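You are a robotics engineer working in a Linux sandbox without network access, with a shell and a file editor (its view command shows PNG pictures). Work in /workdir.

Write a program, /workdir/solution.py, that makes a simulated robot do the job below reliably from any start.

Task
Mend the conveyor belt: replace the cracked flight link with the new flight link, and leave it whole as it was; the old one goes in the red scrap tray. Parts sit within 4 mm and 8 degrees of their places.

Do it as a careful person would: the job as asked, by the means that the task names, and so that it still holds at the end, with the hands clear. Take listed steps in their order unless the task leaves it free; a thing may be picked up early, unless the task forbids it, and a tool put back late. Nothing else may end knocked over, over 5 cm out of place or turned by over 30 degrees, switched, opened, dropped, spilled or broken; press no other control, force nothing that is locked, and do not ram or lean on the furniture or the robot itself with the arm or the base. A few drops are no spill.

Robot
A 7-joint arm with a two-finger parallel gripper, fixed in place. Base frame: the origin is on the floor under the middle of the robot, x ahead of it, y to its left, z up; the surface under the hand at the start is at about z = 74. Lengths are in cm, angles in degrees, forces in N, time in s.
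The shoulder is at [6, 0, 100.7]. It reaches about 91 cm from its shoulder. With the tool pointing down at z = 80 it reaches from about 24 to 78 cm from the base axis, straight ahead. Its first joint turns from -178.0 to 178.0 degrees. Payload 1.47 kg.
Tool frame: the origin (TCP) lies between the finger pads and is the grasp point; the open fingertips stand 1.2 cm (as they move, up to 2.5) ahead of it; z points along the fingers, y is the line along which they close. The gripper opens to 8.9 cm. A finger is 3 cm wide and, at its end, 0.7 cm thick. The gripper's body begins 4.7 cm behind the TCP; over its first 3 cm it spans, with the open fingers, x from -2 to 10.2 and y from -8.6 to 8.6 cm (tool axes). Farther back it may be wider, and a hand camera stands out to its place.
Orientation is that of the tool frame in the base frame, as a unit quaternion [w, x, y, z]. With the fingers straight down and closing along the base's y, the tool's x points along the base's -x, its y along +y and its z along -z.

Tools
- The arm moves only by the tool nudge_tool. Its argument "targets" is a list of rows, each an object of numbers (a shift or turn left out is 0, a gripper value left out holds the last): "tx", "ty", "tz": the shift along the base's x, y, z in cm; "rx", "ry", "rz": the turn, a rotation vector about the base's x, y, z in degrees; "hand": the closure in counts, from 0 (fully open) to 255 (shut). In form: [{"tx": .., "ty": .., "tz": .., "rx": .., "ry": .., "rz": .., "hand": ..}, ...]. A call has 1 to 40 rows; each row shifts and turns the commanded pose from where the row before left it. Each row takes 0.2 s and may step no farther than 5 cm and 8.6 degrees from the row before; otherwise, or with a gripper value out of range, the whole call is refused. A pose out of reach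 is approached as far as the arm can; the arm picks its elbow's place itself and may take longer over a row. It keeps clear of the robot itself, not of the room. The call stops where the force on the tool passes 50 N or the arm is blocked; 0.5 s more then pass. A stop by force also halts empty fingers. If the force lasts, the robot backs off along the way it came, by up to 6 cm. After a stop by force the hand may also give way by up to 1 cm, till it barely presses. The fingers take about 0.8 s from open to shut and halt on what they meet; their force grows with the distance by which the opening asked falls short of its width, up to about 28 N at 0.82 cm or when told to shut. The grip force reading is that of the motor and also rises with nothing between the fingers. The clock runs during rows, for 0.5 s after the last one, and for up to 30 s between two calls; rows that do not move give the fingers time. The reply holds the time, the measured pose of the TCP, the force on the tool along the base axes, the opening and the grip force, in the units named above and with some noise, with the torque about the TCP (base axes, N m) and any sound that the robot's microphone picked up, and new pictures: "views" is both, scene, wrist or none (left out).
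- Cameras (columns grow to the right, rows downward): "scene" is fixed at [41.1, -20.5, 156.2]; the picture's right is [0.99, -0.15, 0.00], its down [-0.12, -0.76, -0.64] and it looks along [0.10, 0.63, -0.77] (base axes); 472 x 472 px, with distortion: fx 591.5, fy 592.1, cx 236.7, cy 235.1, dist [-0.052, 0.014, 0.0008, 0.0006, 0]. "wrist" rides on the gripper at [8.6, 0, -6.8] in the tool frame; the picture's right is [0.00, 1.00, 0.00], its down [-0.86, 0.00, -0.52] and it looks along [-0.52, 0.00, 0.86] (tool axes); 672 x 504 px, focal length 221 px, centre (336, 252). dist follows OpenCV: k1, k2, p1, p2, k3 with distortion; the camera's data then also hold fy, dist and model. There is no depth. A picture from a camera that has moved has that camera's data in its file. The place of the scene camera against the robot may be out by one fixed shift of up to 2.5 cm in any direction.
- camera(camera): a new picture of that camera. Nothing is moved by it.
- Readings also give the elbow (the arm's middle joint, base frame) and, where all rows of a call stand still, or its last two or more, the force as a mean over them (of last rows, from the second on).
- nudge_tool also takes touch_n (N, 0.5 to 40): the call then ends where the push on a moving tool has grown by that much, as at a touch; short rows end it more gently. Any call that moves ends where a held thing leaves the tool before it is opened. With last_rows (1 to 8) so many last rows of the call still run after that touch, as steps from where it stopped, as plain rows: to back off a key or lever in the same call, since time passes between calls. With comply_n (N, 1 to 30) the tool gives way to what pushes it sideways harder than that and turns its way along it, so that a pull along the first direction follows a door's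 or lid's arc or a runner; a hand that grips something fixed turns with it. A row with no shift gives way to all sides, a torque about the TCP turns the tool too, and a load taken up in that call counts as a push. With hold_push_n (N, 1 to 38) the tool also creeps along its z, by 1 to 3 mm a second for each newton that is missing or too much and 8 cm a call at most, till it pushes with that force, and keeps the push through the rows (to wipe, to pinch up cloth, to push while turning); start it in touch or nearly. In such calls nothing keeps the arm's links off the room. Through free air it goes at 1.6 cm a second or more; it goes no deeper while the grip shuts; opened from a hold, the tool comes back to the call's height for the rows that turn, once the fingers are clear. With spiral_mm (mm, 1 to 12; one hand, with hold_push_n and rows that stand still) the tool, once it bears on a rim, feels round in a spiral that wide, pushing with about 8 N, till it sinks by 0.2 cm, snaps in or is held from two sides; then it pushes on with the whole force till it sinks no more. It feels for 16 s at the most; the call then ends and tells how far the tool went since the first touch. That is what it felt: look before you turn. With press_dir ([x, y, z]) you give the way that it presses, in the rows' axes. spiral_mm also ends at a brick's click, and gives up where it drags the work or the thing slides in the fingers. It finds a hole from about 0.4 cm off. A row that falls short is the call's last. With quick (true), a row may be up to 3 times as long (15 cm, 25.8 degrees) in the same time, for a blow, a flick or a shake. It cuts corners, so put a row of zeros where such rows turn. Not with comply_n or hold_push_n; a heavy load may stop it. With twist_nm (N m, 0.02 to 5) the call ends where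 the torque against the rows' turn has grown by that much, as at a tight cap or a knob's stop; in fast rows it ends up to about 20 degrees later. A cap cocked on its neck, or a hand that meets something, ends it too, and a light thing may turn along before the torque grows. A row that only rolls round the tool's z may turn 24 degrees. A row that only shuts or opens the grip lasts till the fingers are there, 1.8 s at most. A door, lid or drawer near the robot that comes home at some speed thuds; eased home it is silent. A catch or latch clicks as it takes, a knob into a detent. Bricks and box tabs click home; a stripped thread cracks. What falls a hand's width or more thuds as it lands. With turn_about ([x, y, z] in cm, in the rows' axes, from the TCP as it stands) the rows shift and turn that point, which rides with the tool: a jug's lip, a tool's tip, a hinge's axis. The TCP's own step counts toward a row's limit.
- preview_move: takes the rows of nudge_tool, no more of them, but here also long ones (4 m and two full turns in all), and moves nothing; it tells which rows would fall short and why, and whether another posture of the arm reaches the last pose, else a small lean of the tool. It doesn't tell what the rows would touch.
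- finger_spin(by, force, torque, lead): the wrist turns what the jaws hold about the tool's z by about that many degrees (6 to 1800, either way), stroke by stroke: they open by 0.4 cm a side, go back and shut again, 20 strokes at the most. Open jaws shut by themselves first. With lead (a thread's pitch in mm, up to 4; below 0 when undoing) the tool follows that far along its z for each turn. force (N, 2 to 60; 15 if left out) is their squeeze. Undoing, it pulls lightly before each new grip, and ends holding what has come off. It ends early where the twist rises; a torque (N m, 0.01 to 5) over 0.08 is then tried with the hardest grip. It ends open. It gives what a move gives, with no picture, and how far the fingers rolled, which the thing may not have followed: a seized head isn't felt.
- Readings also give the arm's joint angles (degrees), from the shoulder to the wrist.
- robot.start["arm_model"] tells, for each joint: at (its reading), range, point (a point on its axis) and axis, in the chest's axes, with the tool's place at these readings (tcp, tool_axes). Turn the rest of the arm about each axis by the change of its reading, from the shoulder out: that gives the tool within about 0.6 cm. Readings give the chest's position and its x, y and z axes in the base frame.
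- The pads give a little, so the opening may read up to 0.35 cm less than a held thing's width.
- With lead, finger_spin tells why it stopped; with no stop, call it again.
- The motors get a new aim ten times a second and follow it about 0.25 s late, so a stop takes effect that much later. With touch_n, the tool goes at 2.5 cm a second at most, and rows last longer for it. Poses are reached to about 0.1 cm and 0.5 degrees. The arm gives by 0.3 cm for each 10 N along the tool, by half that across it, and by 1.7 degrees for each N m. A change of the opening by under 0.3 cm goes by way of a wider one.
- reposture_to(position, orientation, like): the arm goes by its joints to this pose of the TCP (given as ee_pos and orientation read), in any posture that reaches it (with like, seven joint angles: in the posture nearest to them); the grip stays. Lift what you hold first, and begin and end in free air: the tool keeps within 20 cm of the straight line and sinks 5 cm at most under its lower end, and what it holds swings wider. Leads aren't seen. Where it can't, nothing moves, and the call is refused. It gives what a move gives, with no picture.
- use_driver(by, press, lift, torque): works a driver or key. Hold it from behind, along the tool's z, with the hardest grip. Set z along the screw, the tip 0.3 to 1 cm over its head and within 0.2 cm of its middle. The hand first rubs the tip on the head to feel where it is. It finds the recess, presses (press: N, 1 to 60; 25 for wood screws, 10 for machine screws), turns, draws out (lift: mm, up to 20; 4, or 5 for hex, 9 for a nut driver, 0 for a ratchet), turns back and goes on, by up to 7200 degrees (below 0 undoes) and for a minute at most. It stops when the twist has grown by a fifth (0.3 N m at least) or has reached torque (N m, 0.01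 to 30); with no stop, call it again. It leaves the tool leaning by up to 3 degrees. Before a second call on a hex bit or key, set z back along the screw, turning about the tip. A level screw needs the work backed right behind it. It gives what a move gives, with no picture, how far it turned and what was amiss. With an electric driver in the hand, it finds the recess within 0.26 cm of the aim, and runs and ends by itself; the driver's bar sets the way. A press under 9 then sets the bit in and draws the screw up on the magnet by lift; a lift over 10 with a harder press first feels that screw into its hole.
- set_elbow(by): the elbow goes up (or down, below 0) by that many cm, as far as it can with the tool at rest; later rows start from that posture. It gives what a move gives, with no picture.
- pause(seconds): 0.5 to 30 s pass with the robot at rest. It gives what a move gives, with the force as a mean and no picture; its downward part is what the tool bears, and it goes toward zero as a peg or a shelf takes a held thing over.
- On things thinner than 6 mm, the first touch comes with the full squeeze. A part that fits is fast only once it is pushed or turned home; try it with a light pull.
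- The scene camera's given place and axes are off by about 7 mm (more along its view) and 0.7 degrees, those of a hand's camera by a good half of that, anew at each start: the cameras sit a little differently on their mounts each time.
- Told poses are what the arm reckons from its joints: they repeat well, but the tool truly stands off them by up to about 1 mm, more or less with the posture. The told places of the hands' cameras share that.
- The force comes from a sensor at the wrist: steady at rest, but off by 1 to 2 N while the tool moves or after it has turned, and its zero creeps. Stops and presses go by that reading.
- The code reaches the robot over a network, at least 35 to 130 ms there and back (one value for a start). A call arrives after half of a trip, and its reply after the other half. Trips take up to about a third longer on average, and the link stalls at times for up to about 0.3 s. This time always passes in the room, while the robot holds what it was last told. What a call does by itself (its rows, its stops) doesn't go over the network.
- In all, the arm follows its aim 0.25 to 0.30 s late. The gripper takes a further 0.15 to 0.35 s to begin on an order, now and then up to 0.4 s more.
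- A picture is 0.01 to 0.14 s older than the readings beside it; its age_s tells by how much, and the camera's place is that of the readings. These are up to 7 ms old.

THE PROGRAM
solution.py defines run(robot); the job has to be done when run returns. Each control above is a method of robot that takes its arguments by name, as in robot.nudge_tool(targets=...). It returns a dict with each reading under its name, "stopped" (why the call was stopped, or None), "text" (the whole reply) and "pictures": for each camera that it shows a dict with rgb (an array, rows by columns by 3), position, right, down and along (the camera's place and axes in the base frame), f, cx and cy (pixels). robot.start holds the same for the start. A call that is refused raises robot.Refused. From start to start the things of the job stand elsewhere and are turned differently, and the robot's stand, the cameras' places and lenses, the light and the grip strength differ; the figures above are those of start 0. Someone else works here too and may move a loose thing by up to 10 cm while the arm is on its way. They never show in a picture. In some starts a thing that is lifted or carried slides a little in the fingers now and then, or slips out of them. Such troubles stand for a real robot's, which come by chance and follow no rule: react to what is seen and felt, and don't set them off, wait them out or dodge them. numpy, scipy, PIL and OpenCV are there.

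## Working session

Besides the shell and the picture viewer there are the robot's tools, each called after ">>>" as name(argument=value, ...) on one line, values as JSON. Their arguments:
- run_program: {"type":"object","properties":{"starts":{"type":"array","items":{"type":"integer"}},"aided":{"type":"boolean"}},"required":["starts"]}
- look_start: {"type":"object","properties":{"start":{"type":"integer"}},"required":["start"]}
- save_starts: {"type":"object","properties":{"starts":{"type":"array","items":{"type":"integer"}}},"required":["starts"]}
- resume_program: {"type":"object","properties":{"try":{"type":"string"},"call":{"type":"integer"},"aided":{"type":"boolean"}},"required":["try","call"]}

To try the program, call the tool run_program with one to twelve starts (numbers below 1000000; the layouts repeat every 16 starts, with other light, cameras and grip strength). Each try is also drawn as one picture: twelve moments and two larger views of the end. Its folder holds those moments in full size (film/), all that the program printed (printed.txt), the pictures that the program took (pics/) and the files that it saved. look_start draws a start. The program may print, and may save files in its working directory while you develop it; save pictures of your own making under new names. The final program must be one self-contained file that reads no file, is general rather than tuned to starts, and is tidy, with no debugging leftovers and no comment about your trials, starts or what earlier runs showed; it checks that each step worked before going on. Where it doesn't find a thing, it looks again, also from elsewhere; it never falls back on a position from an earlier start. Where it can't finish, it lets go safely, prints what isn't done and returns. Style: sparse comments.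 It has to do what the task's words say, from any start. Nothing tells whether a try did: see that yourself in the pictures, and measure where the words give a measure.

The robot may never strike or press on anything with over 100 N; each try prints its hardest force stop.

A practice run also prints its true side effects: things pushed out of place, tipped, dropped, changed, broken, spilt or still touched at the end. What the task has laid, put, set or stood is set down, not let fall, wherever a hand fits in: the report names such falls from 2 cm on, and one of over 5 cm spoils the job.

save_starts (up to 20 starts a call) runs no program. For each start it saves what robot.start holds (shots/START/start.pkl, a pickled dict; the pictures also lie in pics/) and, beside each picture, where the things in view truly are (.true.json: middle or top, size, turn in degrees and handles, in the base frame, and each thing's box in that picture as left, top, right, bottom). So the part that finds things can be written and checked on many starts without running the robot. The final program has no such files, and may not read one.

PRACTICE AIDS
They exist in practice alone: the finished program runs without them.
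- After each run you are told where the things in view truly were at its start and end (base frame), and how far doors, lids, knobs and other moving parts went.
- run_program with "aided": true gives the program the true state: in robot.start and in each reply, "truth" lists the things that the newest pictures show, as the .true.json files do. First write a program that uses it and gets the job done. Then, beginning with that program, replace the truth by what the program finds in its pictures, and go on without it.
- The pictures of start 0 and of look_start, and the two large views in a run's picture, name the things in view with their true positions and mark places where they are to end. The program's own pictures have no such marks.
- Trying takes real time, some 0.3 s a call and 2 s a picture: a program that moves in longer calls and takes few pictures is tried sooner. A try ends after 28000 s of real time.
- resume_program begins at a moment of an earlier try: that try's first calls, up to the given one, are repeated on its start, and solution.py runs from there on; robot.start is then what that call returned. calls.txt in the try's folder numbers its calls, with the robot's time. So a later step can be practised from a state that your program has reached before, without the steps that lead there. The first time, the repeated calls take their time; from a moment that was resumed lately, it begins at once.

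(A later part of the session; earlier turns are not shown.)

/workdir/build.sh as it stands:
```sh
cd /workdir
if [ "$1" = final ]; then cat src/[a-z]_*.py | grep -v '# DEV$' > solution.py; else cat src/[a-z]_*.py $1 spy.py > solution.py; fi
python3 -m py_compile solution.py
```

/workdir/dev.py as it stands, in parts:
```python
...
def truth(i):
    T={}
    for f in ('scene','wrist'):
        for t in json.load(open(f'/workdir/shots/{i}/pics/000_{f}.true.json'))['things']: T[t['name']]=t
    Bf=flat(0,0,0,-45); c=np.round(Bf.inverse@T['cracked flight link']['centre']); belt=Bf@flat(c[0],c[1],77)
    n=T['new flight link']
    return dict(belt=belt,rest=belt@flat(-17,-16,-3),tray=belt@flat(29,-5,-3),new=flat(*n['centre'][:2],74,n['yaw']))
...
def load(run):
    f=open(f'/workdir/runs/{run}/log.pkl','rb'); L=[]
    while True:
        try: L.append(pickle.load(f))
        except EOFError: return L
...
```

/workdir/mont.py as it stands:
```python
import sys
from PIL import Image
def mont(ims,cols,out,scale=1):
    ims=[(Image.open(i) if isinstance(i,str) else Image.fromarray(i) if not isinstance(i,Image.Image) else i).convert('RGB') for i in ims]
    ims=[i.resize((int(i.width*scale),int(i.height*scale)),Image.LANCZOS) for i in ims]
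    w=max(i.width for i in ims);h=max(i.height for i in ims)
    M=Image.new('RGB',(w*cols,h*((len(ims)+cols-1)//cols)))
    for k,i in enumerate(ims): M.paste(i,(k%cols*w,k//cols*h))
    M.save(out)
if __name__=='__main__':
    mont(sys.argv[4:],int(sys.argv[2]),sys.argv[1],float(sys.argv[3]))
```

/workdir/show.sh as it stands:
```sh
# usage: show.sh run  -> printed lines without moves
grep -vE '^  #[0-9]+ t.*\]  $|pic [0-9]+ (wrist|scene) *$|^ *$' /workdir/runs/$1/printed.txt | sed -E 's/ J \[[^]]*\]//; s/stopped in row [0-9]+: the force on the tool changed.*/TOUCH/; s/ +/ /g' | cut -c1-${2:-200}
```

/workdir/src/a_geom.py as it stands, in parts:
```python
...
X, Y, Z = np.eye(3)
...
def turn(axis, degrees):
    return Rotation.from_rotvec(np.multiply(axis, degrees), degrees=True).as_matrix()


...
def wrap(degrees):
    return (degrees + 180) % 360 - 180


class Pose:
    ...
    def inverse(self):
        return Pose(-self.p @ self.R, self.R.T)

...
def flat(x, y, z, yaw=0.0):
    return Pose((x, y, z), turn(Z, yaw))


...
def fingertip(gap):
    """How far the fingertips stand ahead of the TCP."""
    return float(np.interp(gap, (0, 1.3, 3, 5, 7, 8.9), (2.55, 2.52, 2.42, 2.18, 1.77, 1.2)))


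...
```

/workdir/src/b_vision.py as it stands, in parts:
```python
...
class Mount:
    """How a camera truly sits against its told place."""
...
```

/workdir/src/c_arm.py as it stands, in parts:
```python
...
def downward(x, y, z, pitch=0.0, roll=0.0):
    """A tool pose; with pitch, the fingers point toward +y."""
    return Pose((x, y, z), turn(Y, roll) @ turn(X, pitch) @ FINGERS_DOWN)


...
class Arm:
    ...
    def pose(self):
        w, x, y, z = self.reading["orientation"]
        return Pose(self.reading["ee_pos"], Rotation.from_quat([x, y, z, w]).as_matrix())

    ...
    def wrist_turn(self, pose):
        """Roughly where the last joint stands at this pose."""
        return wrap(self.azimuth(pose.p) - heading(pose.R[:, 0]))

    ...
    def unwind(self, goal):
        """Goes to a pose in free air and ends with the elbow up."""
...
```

```bash
cd /workdir; for r in runs/010*; do echo $r; ./show.sh $(basename $r) | grep -E 'PECK|PUSH|grasp|spot|DONE|Not|MOVED|Error'; done
```

```text
runs/010_start1
grasp (0, 0, 0)
PECK 0 [-0.02 -0.03 2.21] [ 0.02 -0.22 0.04]
PECK 0.08 [-0.1 0.07 2.15] [-0.27 0.27 0.05]
PECK -0.08 [-0.04 0. 2.16] [-0.27 0.27 0.05]
PECK 0.16 [-0.07 0.17 2.18] [-0.04 -0.07 0.05]
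PECK -0.16 [-0.09 -0.08 2.14] [-0.37 0.32 -0.56]
PECK 0.24 [-0.07 0.24 2.17] [-0.25 0.01 0.45]
PECK -0.24 [-0.01 -0.19 2.18] [-0.31 0.16 -0.06]
Not done: link not seated
grasp_force: 20.7
runs/010_start10
MOVED [-22.82 71.94 73.99] [ 0. -0. 97.27] [-32.09 70.62 73.99] [-0. 0. 97.02]
grasp (0, 10, -8)
spot [-29.02 65. 73.99] [ 0. 0. 97.04]
grasp (0, 0, 0)
PECK 0 [-0.03 0.07 1.69] [ 0.33 -0.18 0.12]
PECK 0.08 [0.01 0.04 1.35] [-0.2 0.04 -0.34]
PECK -0.08 [ 0. -0.08 -0.01] [-0.2 0.04 0.12]
PUSH [ 0.04 0.09 -0.01] [0.04 0.11 0.18]
PUSH [-0.04 -1.49 -0.05] [-0. 0. -0.03]
Not done: rod stuck
grasp_force: 21.8
runs/010_start11
MOVED [-19.31 61.57 74.02] [ 0. 0. -26.82] [-23.55 65.91 74.02] [ -0. -0. -23.56]
grasp (0, 0, 0)
PECK 0 [0.08 0.03 0.07] [ 0.17 -0.4 0.34]
PUSH [-0.03 0.09 -0.03] [ 0.42 -0.18 -0.08]
PUSH [ 0.03 0.07 -0.01] [ 0.06 -0.15 0.07]
DONE
runs/010_start2
grasp (0, 5, 0)
spot [-21.01 68.02 74.01] [ 0. 0. 55.92]
grasp (0, 0, 0)
PECK 0 [0.07 0.04 1.69] [ 0.03 -0.49 -0.17]
PECK 0.08 [-0.13 0.1 1.74] [0.18 0.19 0.3 ]
PECK -0.08 [ 0.02 -0.09 0.04] [-0.07 0.17 -0.17]
PUSH [ 0. -2.33 -0.05] [ 0.23 -0.34 0.08]
Not done: rod stuck
grasp_force: 27.9
runs/010_start4
grasp (0, -5, -28)
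spot [-26.1 67.04 73.98] [ 0. 0. 125.53]
grasp (0, 0, 0)
PECK 0 [ 0.02 -0.03 -0.02] [-0.48 0.11 -0.4 ]
PUSH [-0.02 0.09 -0.03] [-0.15 -0.06 -0.13]
PUSH [ 0.04 0. -0.06] [ 0.36 -0.03 -0.39]
DONE
runs/010_start5
MOVED [-26.76 65.42 74.03] [ 0. -0. 45.01] [-27.09 73.97 74.03] [ 0. -0. 48.49]
grasp (0, 15, 0)
spot [-23.98 68.02 74.03] [ 0. 0. 48.53]
grasp (0, 0, 0)
PECK 0 [-0.05 0.09 1.65] [-0.02 -0.07 0.18]
PECK 0.08 [0.03 0.15 1.69] [ 0.03 0.04 -0.33]
PECK -0.08 [ 0.05 -0.06 -0.02] [-0.23 0.02 -0.18]
PUSH [-0.02 0.12 -0.04] [ 0. 0. -0.11]
PUSH [ 0.01 0. -0.04] [ 0.04 0.11 -0.11]
DONE
runs/010_start6
grasp (180, 0, 0)
spot [-31.99 51.97 73.98] [ 0. 0. -84.26]
grasp (0, 0, 0)
PECK 0 [0.1 0.02 0.02] [-0.02 -0.34 0.29]
PUSH [ 0.07 -0.35 -0.01] [-0.13 -0.32 0.08]
Not done: rod stuck
grasp_force: 27.7
runs/010_start7
grasp (0, 0, 12)
spot [-31.04 64.05 73.99] [ 0. 0. -46.82]
grasp (0, 0, 0)
PECK 0 [0.07 0.02 0.01] [ 0.24 -0.32 0.02]
PUSH [-0.03 -2.49 -0.04] [ 0.21 -0.09 -0.14]
Not done: rod stuck
grasp_force: 28.1
runs/010_start8
grasp (0, 0, 0)
PECK 0 [0.07 0.02 0.04] [-0.22 -0.28 -0.01]
PUSH [ 0.02 0.07 -0.06] [-0.26 -0.02 -0.07]
PUSH [ 0.01 0.01 -0.07] [ 0.04 0.11 -0.33]
DONE
runs/010_start9
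grasp (0, 0, 0)
Not done: the arm didn't get to [50.2 36.1 84.4]
grasp_force: 22.6
```

```bash
cd /workdir && echo S1; grep -A16 '^grasp (' runs/010_start1/printed.txt | cut -c1-170; echo S9; grep -A32 '^grasp (' runs/010_start9/printed.txt | grep -vE '^(ee_|orie|wrist|ft_|joint|elbow|chest|t:)' | cut -c1-260;  for s in 2 6 7 10; do echo S$s; grep -B9 -A1 'PUSH' runs/010_start$s/printed.txt | tail -11| sed -E 's/ J \[[^]]*\]//; s/flat \[[^ ]* [^ ]* [^ ]*//g; s/ +/ /g' | cut -c1-120; done
```

```text
S1
grasp (0, 0, 0)
  #59 t96.7 [-17.93, 67.85, 82.99] F [1.3, 0.1, 0.0] g 4.48 J [42, 55, 38, 66, -32, 69, -133]  
  #60 t99.2 [-18.05, 67.83, 79.0] F [-0.2, -0.2, 0.1] g 4.48 J [43, 58, 36, 67, -34, 65, -133]  
  #61 pic 25 wrist 
track 0.77 [-18.    67.82  73.98] [  0.     0.   167.51]
  #62 t101.5 [-18.05, 67.84, 79.01] F [-0.1, -0.4, 0.1] g 0.8 J [43, 58, 36, 67, -34, 65, -132]  
  #63 t102.4 [-18.02, 67.76, 79.91] F [0.1, -0.1, -1.0] g 0.8 J [43, 57, 37, 67, -34, 65, -133]  
  #64 pic 26 wrist new f[-18.03, 67.81, 77.6]y168t0
held 0.82 [-0.02  0.02  5.02] [0.31 0.   0.  ]
  #65 t108.3 [14.89, 56.13, 84.64] F [-3.1, 0.4, 3.0] g 0.8 J [24, 20, 10, 113, -4, 47, -9]  
  #66 pic 27 wrist flat [10.04, 56.0, 77.9]y0t1 flat [20.15, 55.93, 77.9]y0t0 new f[14.92, 56.36, 81.4]y0t1 white[7.5, 54.87, 77.9]y0t90 white[22.63, 54.87, 77.8]y0t90
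held 0.17 [-0.02  0.34  5.54] [ 1.74 -0.01  0.04]
  #67 t110.4 [15.0, 56.33, 84.79] F [-1.6, -0.1, 0.1] g 0.8 J [23, 19, 10, 114, -4, 46, -9]  
  #68 t111.7 [14.9, 56.31, 84.76] F [-0.4, -0.0, 0.3] g 0.8 J [24, 19, 10, 114, -4, 46, -8] stopped in row 4: the force on the tool changed by as much a 
PECK 0 [-0.02 -0.03  2.21] [ 0.02 -0.22  0.04]
  #69 t113.4 [14.98, 56.42, 84.95] F [0.1, -0.1, -1.2] g 0.8 J [24, 19, 10, 114, -4, 46, -8]  
  #70 t114.8 [14.86, 56.43, 84.7] F [-0.2, 0.2, 0.6] g 0.8 J [24, 20, 10, 113, -4, 46, -9] stopped in row 4: the force on the tool changed by as much a 
S9
grasp (0, 0, 0)
  #59 t98.5 [-17.31, 65.36, 83.05] F [-0.1, -0.1, -0.2] g 4.53 J [74, 44, -13, 78, 11, 60, 108]  
  #60 t101.2 [-17.39, 65.29, 79.01] F [0.4, -0.1, 0.1] g 4.53 J [74, 47, -13, 79, 11, 55, 108]  
  #61 pic 25 wrist 
track 0.78 [-17.42  65.33  74.  ] [  0.     0.   -94.39]
  #62 t103.6 [-17.39, 65.3, 79.03] F [0.3, 0.3, -0.3] g 0.81 J [74, 47, -13, 79, 11, 55, 108]  
  #63 t104.7 [-17.42, 65.36, 80.01] F [0.4, -0.1, -0.9] g 0.81 J [74, 46, -13, 78, 11, 56, 108]  
  #64 pic 26 wrist new f[-17.39, 65.34, 77.7]y-94t0
held 0.78 [ 0.01 -0.01  5.07] [ 0.57 -0.    0.05]
  #65 t107.5 [-1.57, 62.76, 84.51] F [0.8, 1.0, -0.7] g 0.0 J [56, 30, -6, 97, 3, 53, 43] stopped in row 11: the held thing left the tool; the command 
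Not done: the arm didn't get to [50.2 36.1 84.4]
finger_gap: 0.0
grasp_force: 22.6
stopped in row 11: the held thing left the tool; the commanded pose is now the measured one
  #66 pic 27 wrist new f[-11.46, 65.76, 76.7]y-67t0
  #67 pic 28 scene 
  #68 t109.2 [-1.52, 62.8, 92.5] F [0.4, 0.5, -0.3] g 0.0 J [55, 24, -6, 92, 2, 64, 44]  
  #69 pic 29 wrist 
                                                                                                                                                                                                                                                                    
S2
 #97 pic 36 scene 
held 0.93 [ 0.06 -1.45 2.14] [1.32 0. 0.42]
held 0.94 [ 0.05 -1.53 2.01] [-1.04 0. 0.41]
 #98 t151.6 [7.42, 45.76, 79.82] F [0.1, 0.2, 0.0] g 1.29 
 #99 pic 37 wrist white[7.42, 52.4, 77.9]y-1t90
 #100 pic 38 scene 
held 0.92 [ 0.05 -1.71 1.89] [2.82 0. 0.24]
held 0.94 [ 0.05 -1.62 1.96] [-0.37 0. 0.23]
 #101 t158.9 [7.42, 55.95, 79.74] F [0.1, 0.0, 0.2] g 1.29 stopped in row 33: the force on the tool changed by as much 
PUSH [ 0. -2.33 -0.05] [ 0.23 -0.34 0.08]
 #102 pic 39 wrist white[7.42, 62.58, 77.8]y0t90
S6
 #93 pic 36 scene 
held 0.94 [ 0. -1.52 2.03] [0.1 0. 0.42]
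held 0.85 [-0. -1.58 1.93] [-1.37 0. 0.36]
 #94 t151.7 [2.43, 35.59, 79.7] F [-0.1, -0.1, -0.2] g 1.29 
 #95 pic 37 wrist white[2.4, 42.28, 77.9]y0t90
 #96 pic 38 scene 
held 0.92 [-0.01 -1.74 1.77] [2.02 0.01 0.29]
held 0.88 [-0.02 -1.7 1.8 ] [-0.55 0.01 0.22]
 #97 t159.9 [2.55, 47.87, 79.71] F [-0.0, 0.1, 0.0] g 1.29 stopped in row 37: the force on the tool changed by as much 
PUSH [ 0.07 -0.35 -0.01] [-0.13 -0.32 0.08]
 #98 pic 39 wrist white[2.55, 54.59, 77.9]y0t90
S7
 #98 pic 37 scene 
held 0.94 [ 0.06 -1.58 2.03] [0.88 0. 0.2 ]
held 0.81 [ 0.06 -1.69 1.87] [-1.22 -0. 0.15]
 #99 t157.6 [-2.67, 45.58, 79.78] F [0.1, -0.1, -0.1] g 1.3 
 #100 pic 38 wrist white[-2.69, 52.33, 77.9]y0t90
 #101 pic 39 scene white[-2.76, 52.26, 77.9]y0t90
held 0.94 [ 0.04 -1.77 1.8 ] [2.27 0. 0.21]
held 0.81 [ 0.03 -1.8 1.73] [-0.33 0. 0.15]
 #102 t164.9 [-2.66, 55.69, 79.7] F [0.2, 0.1, -0.1] g 1.3 stopped in row 32: the force on the tool changed by as much 
PUSH [-0.03 -2.49 -0.04] [ 0.21 -0.09 -0.14]
 #103 pic 40 wrist new f[-5.16, 65.97, 79.7]y0t0 white[-2.62, 62.44, 77.9]y0t90
S10
 #122 pic 46 scene 
held 0.93 [-0. -1.53 2.02] [ 1.64 -0. 0.23]
held 0.8 [-0.01 -1.36 2.17] [-2.94 0.01 0.18]
 #123 t196.5 [2.58, 50.66, 79.8] F [0.1, -0.4, -0.2] g 1.28 
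 #124 pic 47 wrist white[2.55, 57.42, 78.0]y0t90
 #125 pic 48 scene 
held 0.92 [-0.02 -1.68 1.84] [ 2.53 -0. 0.21]
held 0.85 [-0.03 -1.55 1.96] [-1.54 0. 0.19]
 #126 t204.2 [2.58, 61.79, 79.7] F [-0.1, 0.5, 0.3] g 1.28 stopped in row 34: the force on the tool changed by as much 
PUSH [-0.04 -1.49 -0.05] [-0. 0. -0.03]
 #127 pic 49 wrist new f[5.16, 71.06, 79.7]y0t0 white[-2.47, 69.93, 77.9]y0t90 white[2.62, 68.52, 77.9]y0t90 white[7.57,
```

```bash
cd /workdir && cat >> dev.py <<'E'
import re
def mounts(run):
    t=open(f'/workdir/runs/{run}/printed.txt').read(); out=[]
    def P(a,b): return Pose(np.array(a.split(),float),turn(np.array(b.split(),float),1))
    b=re.findall(r'\[([^\]]*)\]',re.search(r'^belt .*',t,re.M).group(0)); s=re.findall(r'\[([^\]]*)\]',re.search(r'^scene .*',t,re.M).group(0))
    w,c=Mount(),Mount(); w.pose=P(*b[2:4]); c.pose=P(*s[:2])
    return flat(0,0,0,-45)@P(*b[:2]),dict(wrist=w,scene=c)
BF=flat(0,0,0,-45)
E
python3 - <<'E'
from dev import *
L=load('010_start1'); M=load('010_start9')
mont([L[26]['pic']['rgb'],L[27]['pic']['rgb'],M[27]['pic']['rgb'],M[29]['pic']['rgb']],2,'pics/m.png')
E
```

```text
(no output)
```

View /workdir/pics/m.png

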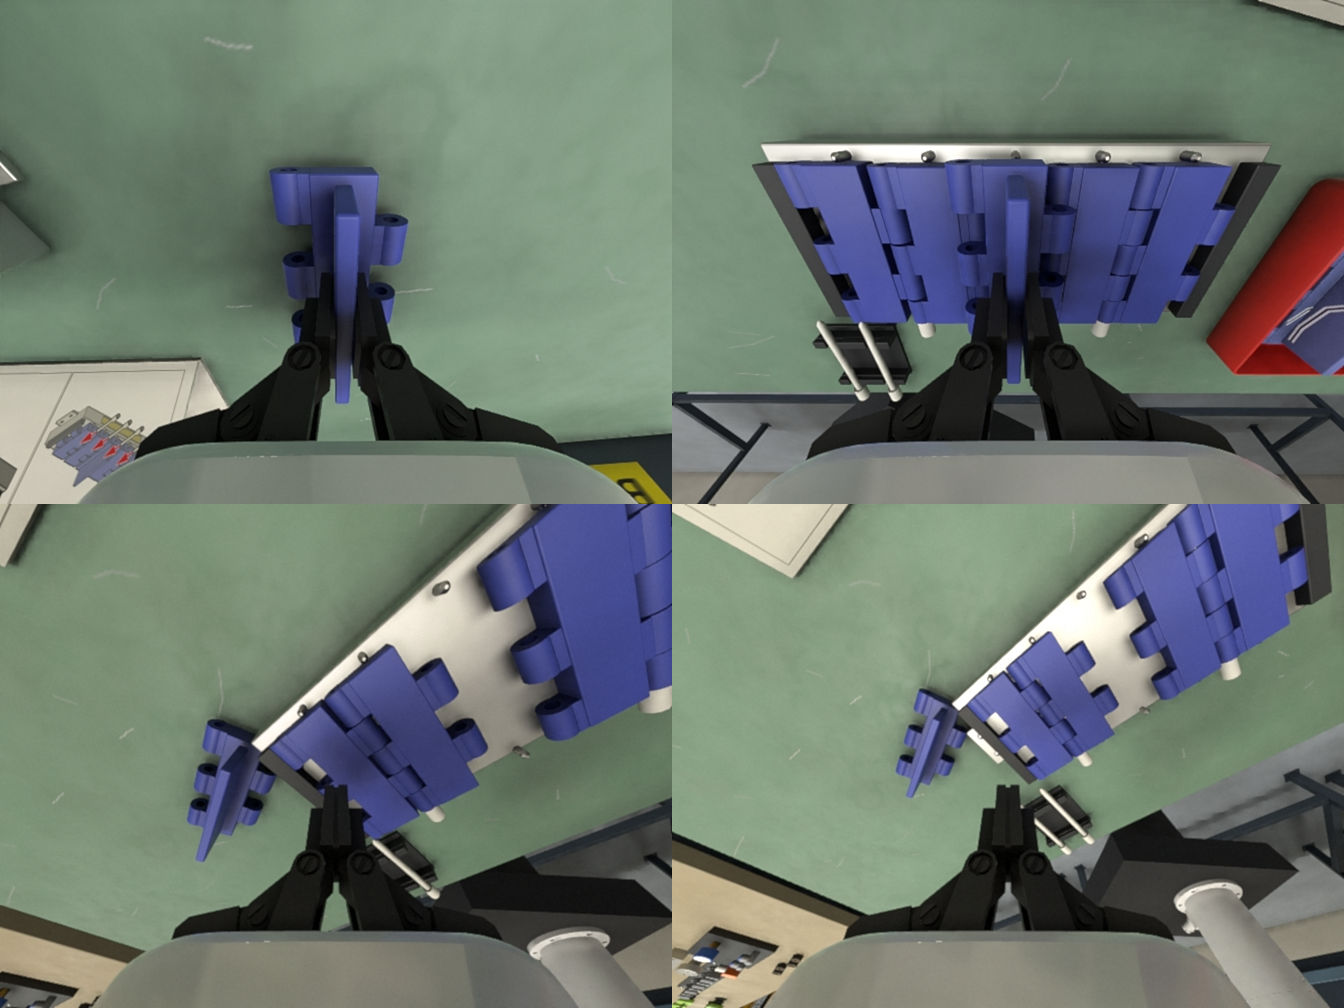

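```bash
cd /workdir
grep -A14 '^grasp (0, -5' runs/010_start4/printed.txt | sed -E 's/ J \[[^]]*\]//' | cut -c1-120; python3 - <<'E'
from dev import *
for i in range(16):
    T={}
    for f in ('scene','wrist'):
        for t in json.load(open(f'/workdir/shots/{i}/pics/000_{f}.true.json'))['things']: T[t['name']]=t
    b=truth(i)['belt']; l=T.get('belt leaflet'); n=b.inverse@truth(i)['new']
    if l:
        p=b.inverse@flat(*l['centre'],l['yaw'])
        print(i,(p@(-21,-9.5,0))[:2].round(),(p@(21,-9.5,0))[:2].round(),'link',n.p[:2].round(),round(wrap(n.yaw)),'belt',(BF.inverse@b.p)[:2].round())
    else: print(i,list(T)[-2:])
print(pickle.load(open('shots/0/start.pkl','rb'))['arm_model']['range'])
E
cat > exp3.py <<'E'
def run(robot):
    arm=Arm(robot); B=SPY.B
    for x,y in ((0,36),(0,50),(-20,65)):
      for s in (1,-1):
        g=B@downward(x,y,92)
        arm.unwind(g); w=arm.wrist_turn(g)
        for goal in (150,170,180,190,200):
            d=w-s*goal; n=int(abs(d)/8)+1
            arm.reading=robot.r.nudge_tool(targets=[dict(rz=d/n)]*n); w=s*goal
            print(x,y,w,round(arm.wrist_turn(arm.pose)),np.round(arm.reading['joint angles']),(arm.pose.p-g.p).round(1)) if goal>170 else 0
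E
./build.sh exp3.py
```

```text
grasp (0, -5, -28)
  #59 t97.3 [-24.58, 78.94, 83.08] F [1.2, 1.1, -1.2] g 4.48  
  #60 t99.7 [-25.42, 80.66, 79.79] F [-0.2, 0.2, 0.1] g 4.48  
  #61 pic 25 wrist 
track 0.72 [-25.63  81.05  73.97] [ -0.    -0.   125.52]
  #62 t101.5 [-25.41, 80.66, 79.77] F [-0.1, -0.1, 0.1] g 2.97  
  #63 t103.3 [-25.41, 80.66, 79.77] F [-0.2, -0.1, 0.0] g 2.35  
  #64 t105.1 [-25.4, 80.65, 79.77] F [-0.1, -0.4, -0.1] g 1.79  
  #65 t107.0 [-25.39, 80.68, 80.03] F [0.6, -0.3, 2.5] g 1.51  
  #66 pic 26 wrist new f[-25.74, 81.46, 76.9]y124t5
  #67 t108.7 [-25.39, 80.84, 80.56] F [-0.1, -0.4, 7.1] g 0.81  
  #68 t109.7 [-25.39, 80.66, 80.55] F [-0.5, 1.6, 4.5] g 0.81  
  #69 pic 27 wrist new f[-26.23, 81.95, 77.6]y126t28
held 0.78 [ 0.02 -0.01  6.03] [-4.69  0.   -0.05]
spot [-26.1   67.04  73.98] [  0.     0.   125.53]
0 ['scrap tray', 'rod rest']
1 ['red scrap tray', 'rod rest']
2 ['scrap tray', 'red scrap tray']
3 ['rod rest', 'red scrap tray']
4 ['scrap tray', 'red scrap tray']
5 ['scrap tray', 'red scrap tray']
6 ['scrap tray', 'rod rest']
7 ['scrap tray', 'rod rest']
8 ['scrap tray', 'rod rest']
9 ['scrap tray', 'red scrap tray']
10 ['scrap tray', 'rod rest']
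11 ['scrap tray', 'red scrap tray']
12 ['scrap tray', 'red scrap tray']
13 ['rod rest', 'red scrap tray']
14 ['scrap tray', 'red scrap tray']
15 ['scrap tray', 'rod rest']
[[-175.0, 175.0], [-116.0, 118.0], [-175.0, 175.0], [-3.0, 181.0], [-175.0, 175.0], [-95.0, 178.0], [-175.0, 175.0]]
```

>>> run_program(starts=[4], aided=true)

```text
start 4: the program ran to its end; ended at 82 s after 36 calls; force stops 0; side effects: none; picture: runs/011_start4/film.png
truly, at the start (base frame, cm): flat belt link middle [43.1, 57.3, 77.9], turned -45.0 degrees; flat belt link middle [46.6, 53.8, 77.9], turned -45.0 degrees; flat belt link middle [53.7, 46.7, 77.9], turned -45.0 degrees; flat belt link middle [57.3, 43.2, 77.9], turned -45.0 degrees; new flight link middle [39.2, 75.4, 76.7], turned 81.0 degrees; white hinge rod middle [44.1, 54.8, 77.8], turned -45.0 degrees; white hinge rod middle [47.7, 51.2, 77.8], turned -45.0 degrees; white hinge rod middle [51.2, 47.7, 77.8], turned -45.0 degrees; white hinge rod middle [54.7, 44.2, 77.8], turned -45.0 degrees; cracked flight link middle [50.2, 50.2, 79.7], turned -45.0 degrees; scrap tray top [67.2, 26.2, 74.4], turned -45.0 degrees; red scrap tray middle [67.2, 26.2, 76.0], turned -45.0 degrees
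truly, at the end (base frame, cm): flat belt link middle [43.1, 57.3, 77.9], turned -45.0 degrees; flat belt link middle [46.6, 53.8, 77.9], turned -45.0 degrees; flat belt link middle [53.7, 46.7, 77.9], turned -45.0 degrees; flat belt link middle [57.3, 43.2, 77.9], turned -45.0 degrees; new flight link middle [39.2, 75.4, 76.7], turned 81.0 degrees; white hinge rod middle [44.1, 54.8, 77.8], turned -45.0 degrees; white hinge rod middle [47.7, 51.2, 77.8], turned -45.0 degrees; white hinge rod middle [51.2, 47.7, 77.8], turned -45.0 degrees; white hinge rod middle [54.7, 44.2, 77.8], turned -45.0 degrees; cracked flight link middle [50.2, 50.2, 79.7], turned -45.0 degrees; scrap tray top [67.2, 26.2, 74.4], turned -45.0 degrees; rod rest middle [26.8, 50.9, 75.1], turned -45.0 degrees
```

```bash
cd /workdir && ./show.sh 011_start4
```

```text
0 36 180 180 [ 12. -33. 38. 149. 23. 60. 161.] [ 0. 0. -0.]
0 36 190 -170 [ 10. -34. 39. 149. 24. 61. 170.] [ 0. 0. -0.]
0 36 200 -160 [ 2. -38. 46. 149. 30. 64. 174.] [-0. -0. -0.]
0 36 -180 -180 [ 81. -30. -27. 150. -15. 58. -167.] [-0.1 -0. -0. ]
0 36 -190 170 [ 85. -30. -30. 150. -18. 59. -175.] [-0. -0. -0.]
0 36 -200 160 [ 102. -38. -45. 149. -29. 63. -175.] [ 0. -0. -0.]
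0 50 180 -180 [131. 46. -96. 120. 48. 73. 145.] [-0. 0. 0.]
0 50 190 -170 [131. 48. -97. 120. 50. 74. 154.] [-0. -0. 0.]
0 50 200 -160 [131. 50. -97. 120. 51. 76. 163.] [ 0. -0. 0.]
0 50 -180 -180 [ -32. 36. 93. 121. -39. 67. -151.] [0.1 0. 0.1]
0 50 -190 170 [ -32. 38. 94. 121. -42. 68. -159.] [-0. 0. -0.]
0 50 -200 160 [ -31. 40. 94. 120. -44. 70. -168.] [0. 0. 0.]
-20 65 180 180 [ 82. 42. -24. 68. 17. 73. 172.] [-0. 0. 0.]
-20 65 190 -170 [ 91. 47. -42. 66. 30. 77. 176.] [ 0.1 -0. -0. ]
-20 65 200 -160 [102. 62. -75. 64. 59. 89. 175.] [ 0. -0. 0.]
-20 65 -180 180 [ 45. 45. 37. 67. -26. 76. -168.] [ 0.1 -0. 0. ]
-20 65 -190 170 [ 42. 47. 43. 67. -30. 77. -176.] [-0.1 0.1 0. ]
-20 65 -200 160 [ 31. 63. 75. 64. -59. 90. -176.] [-0. 0.1 -0. ]
```

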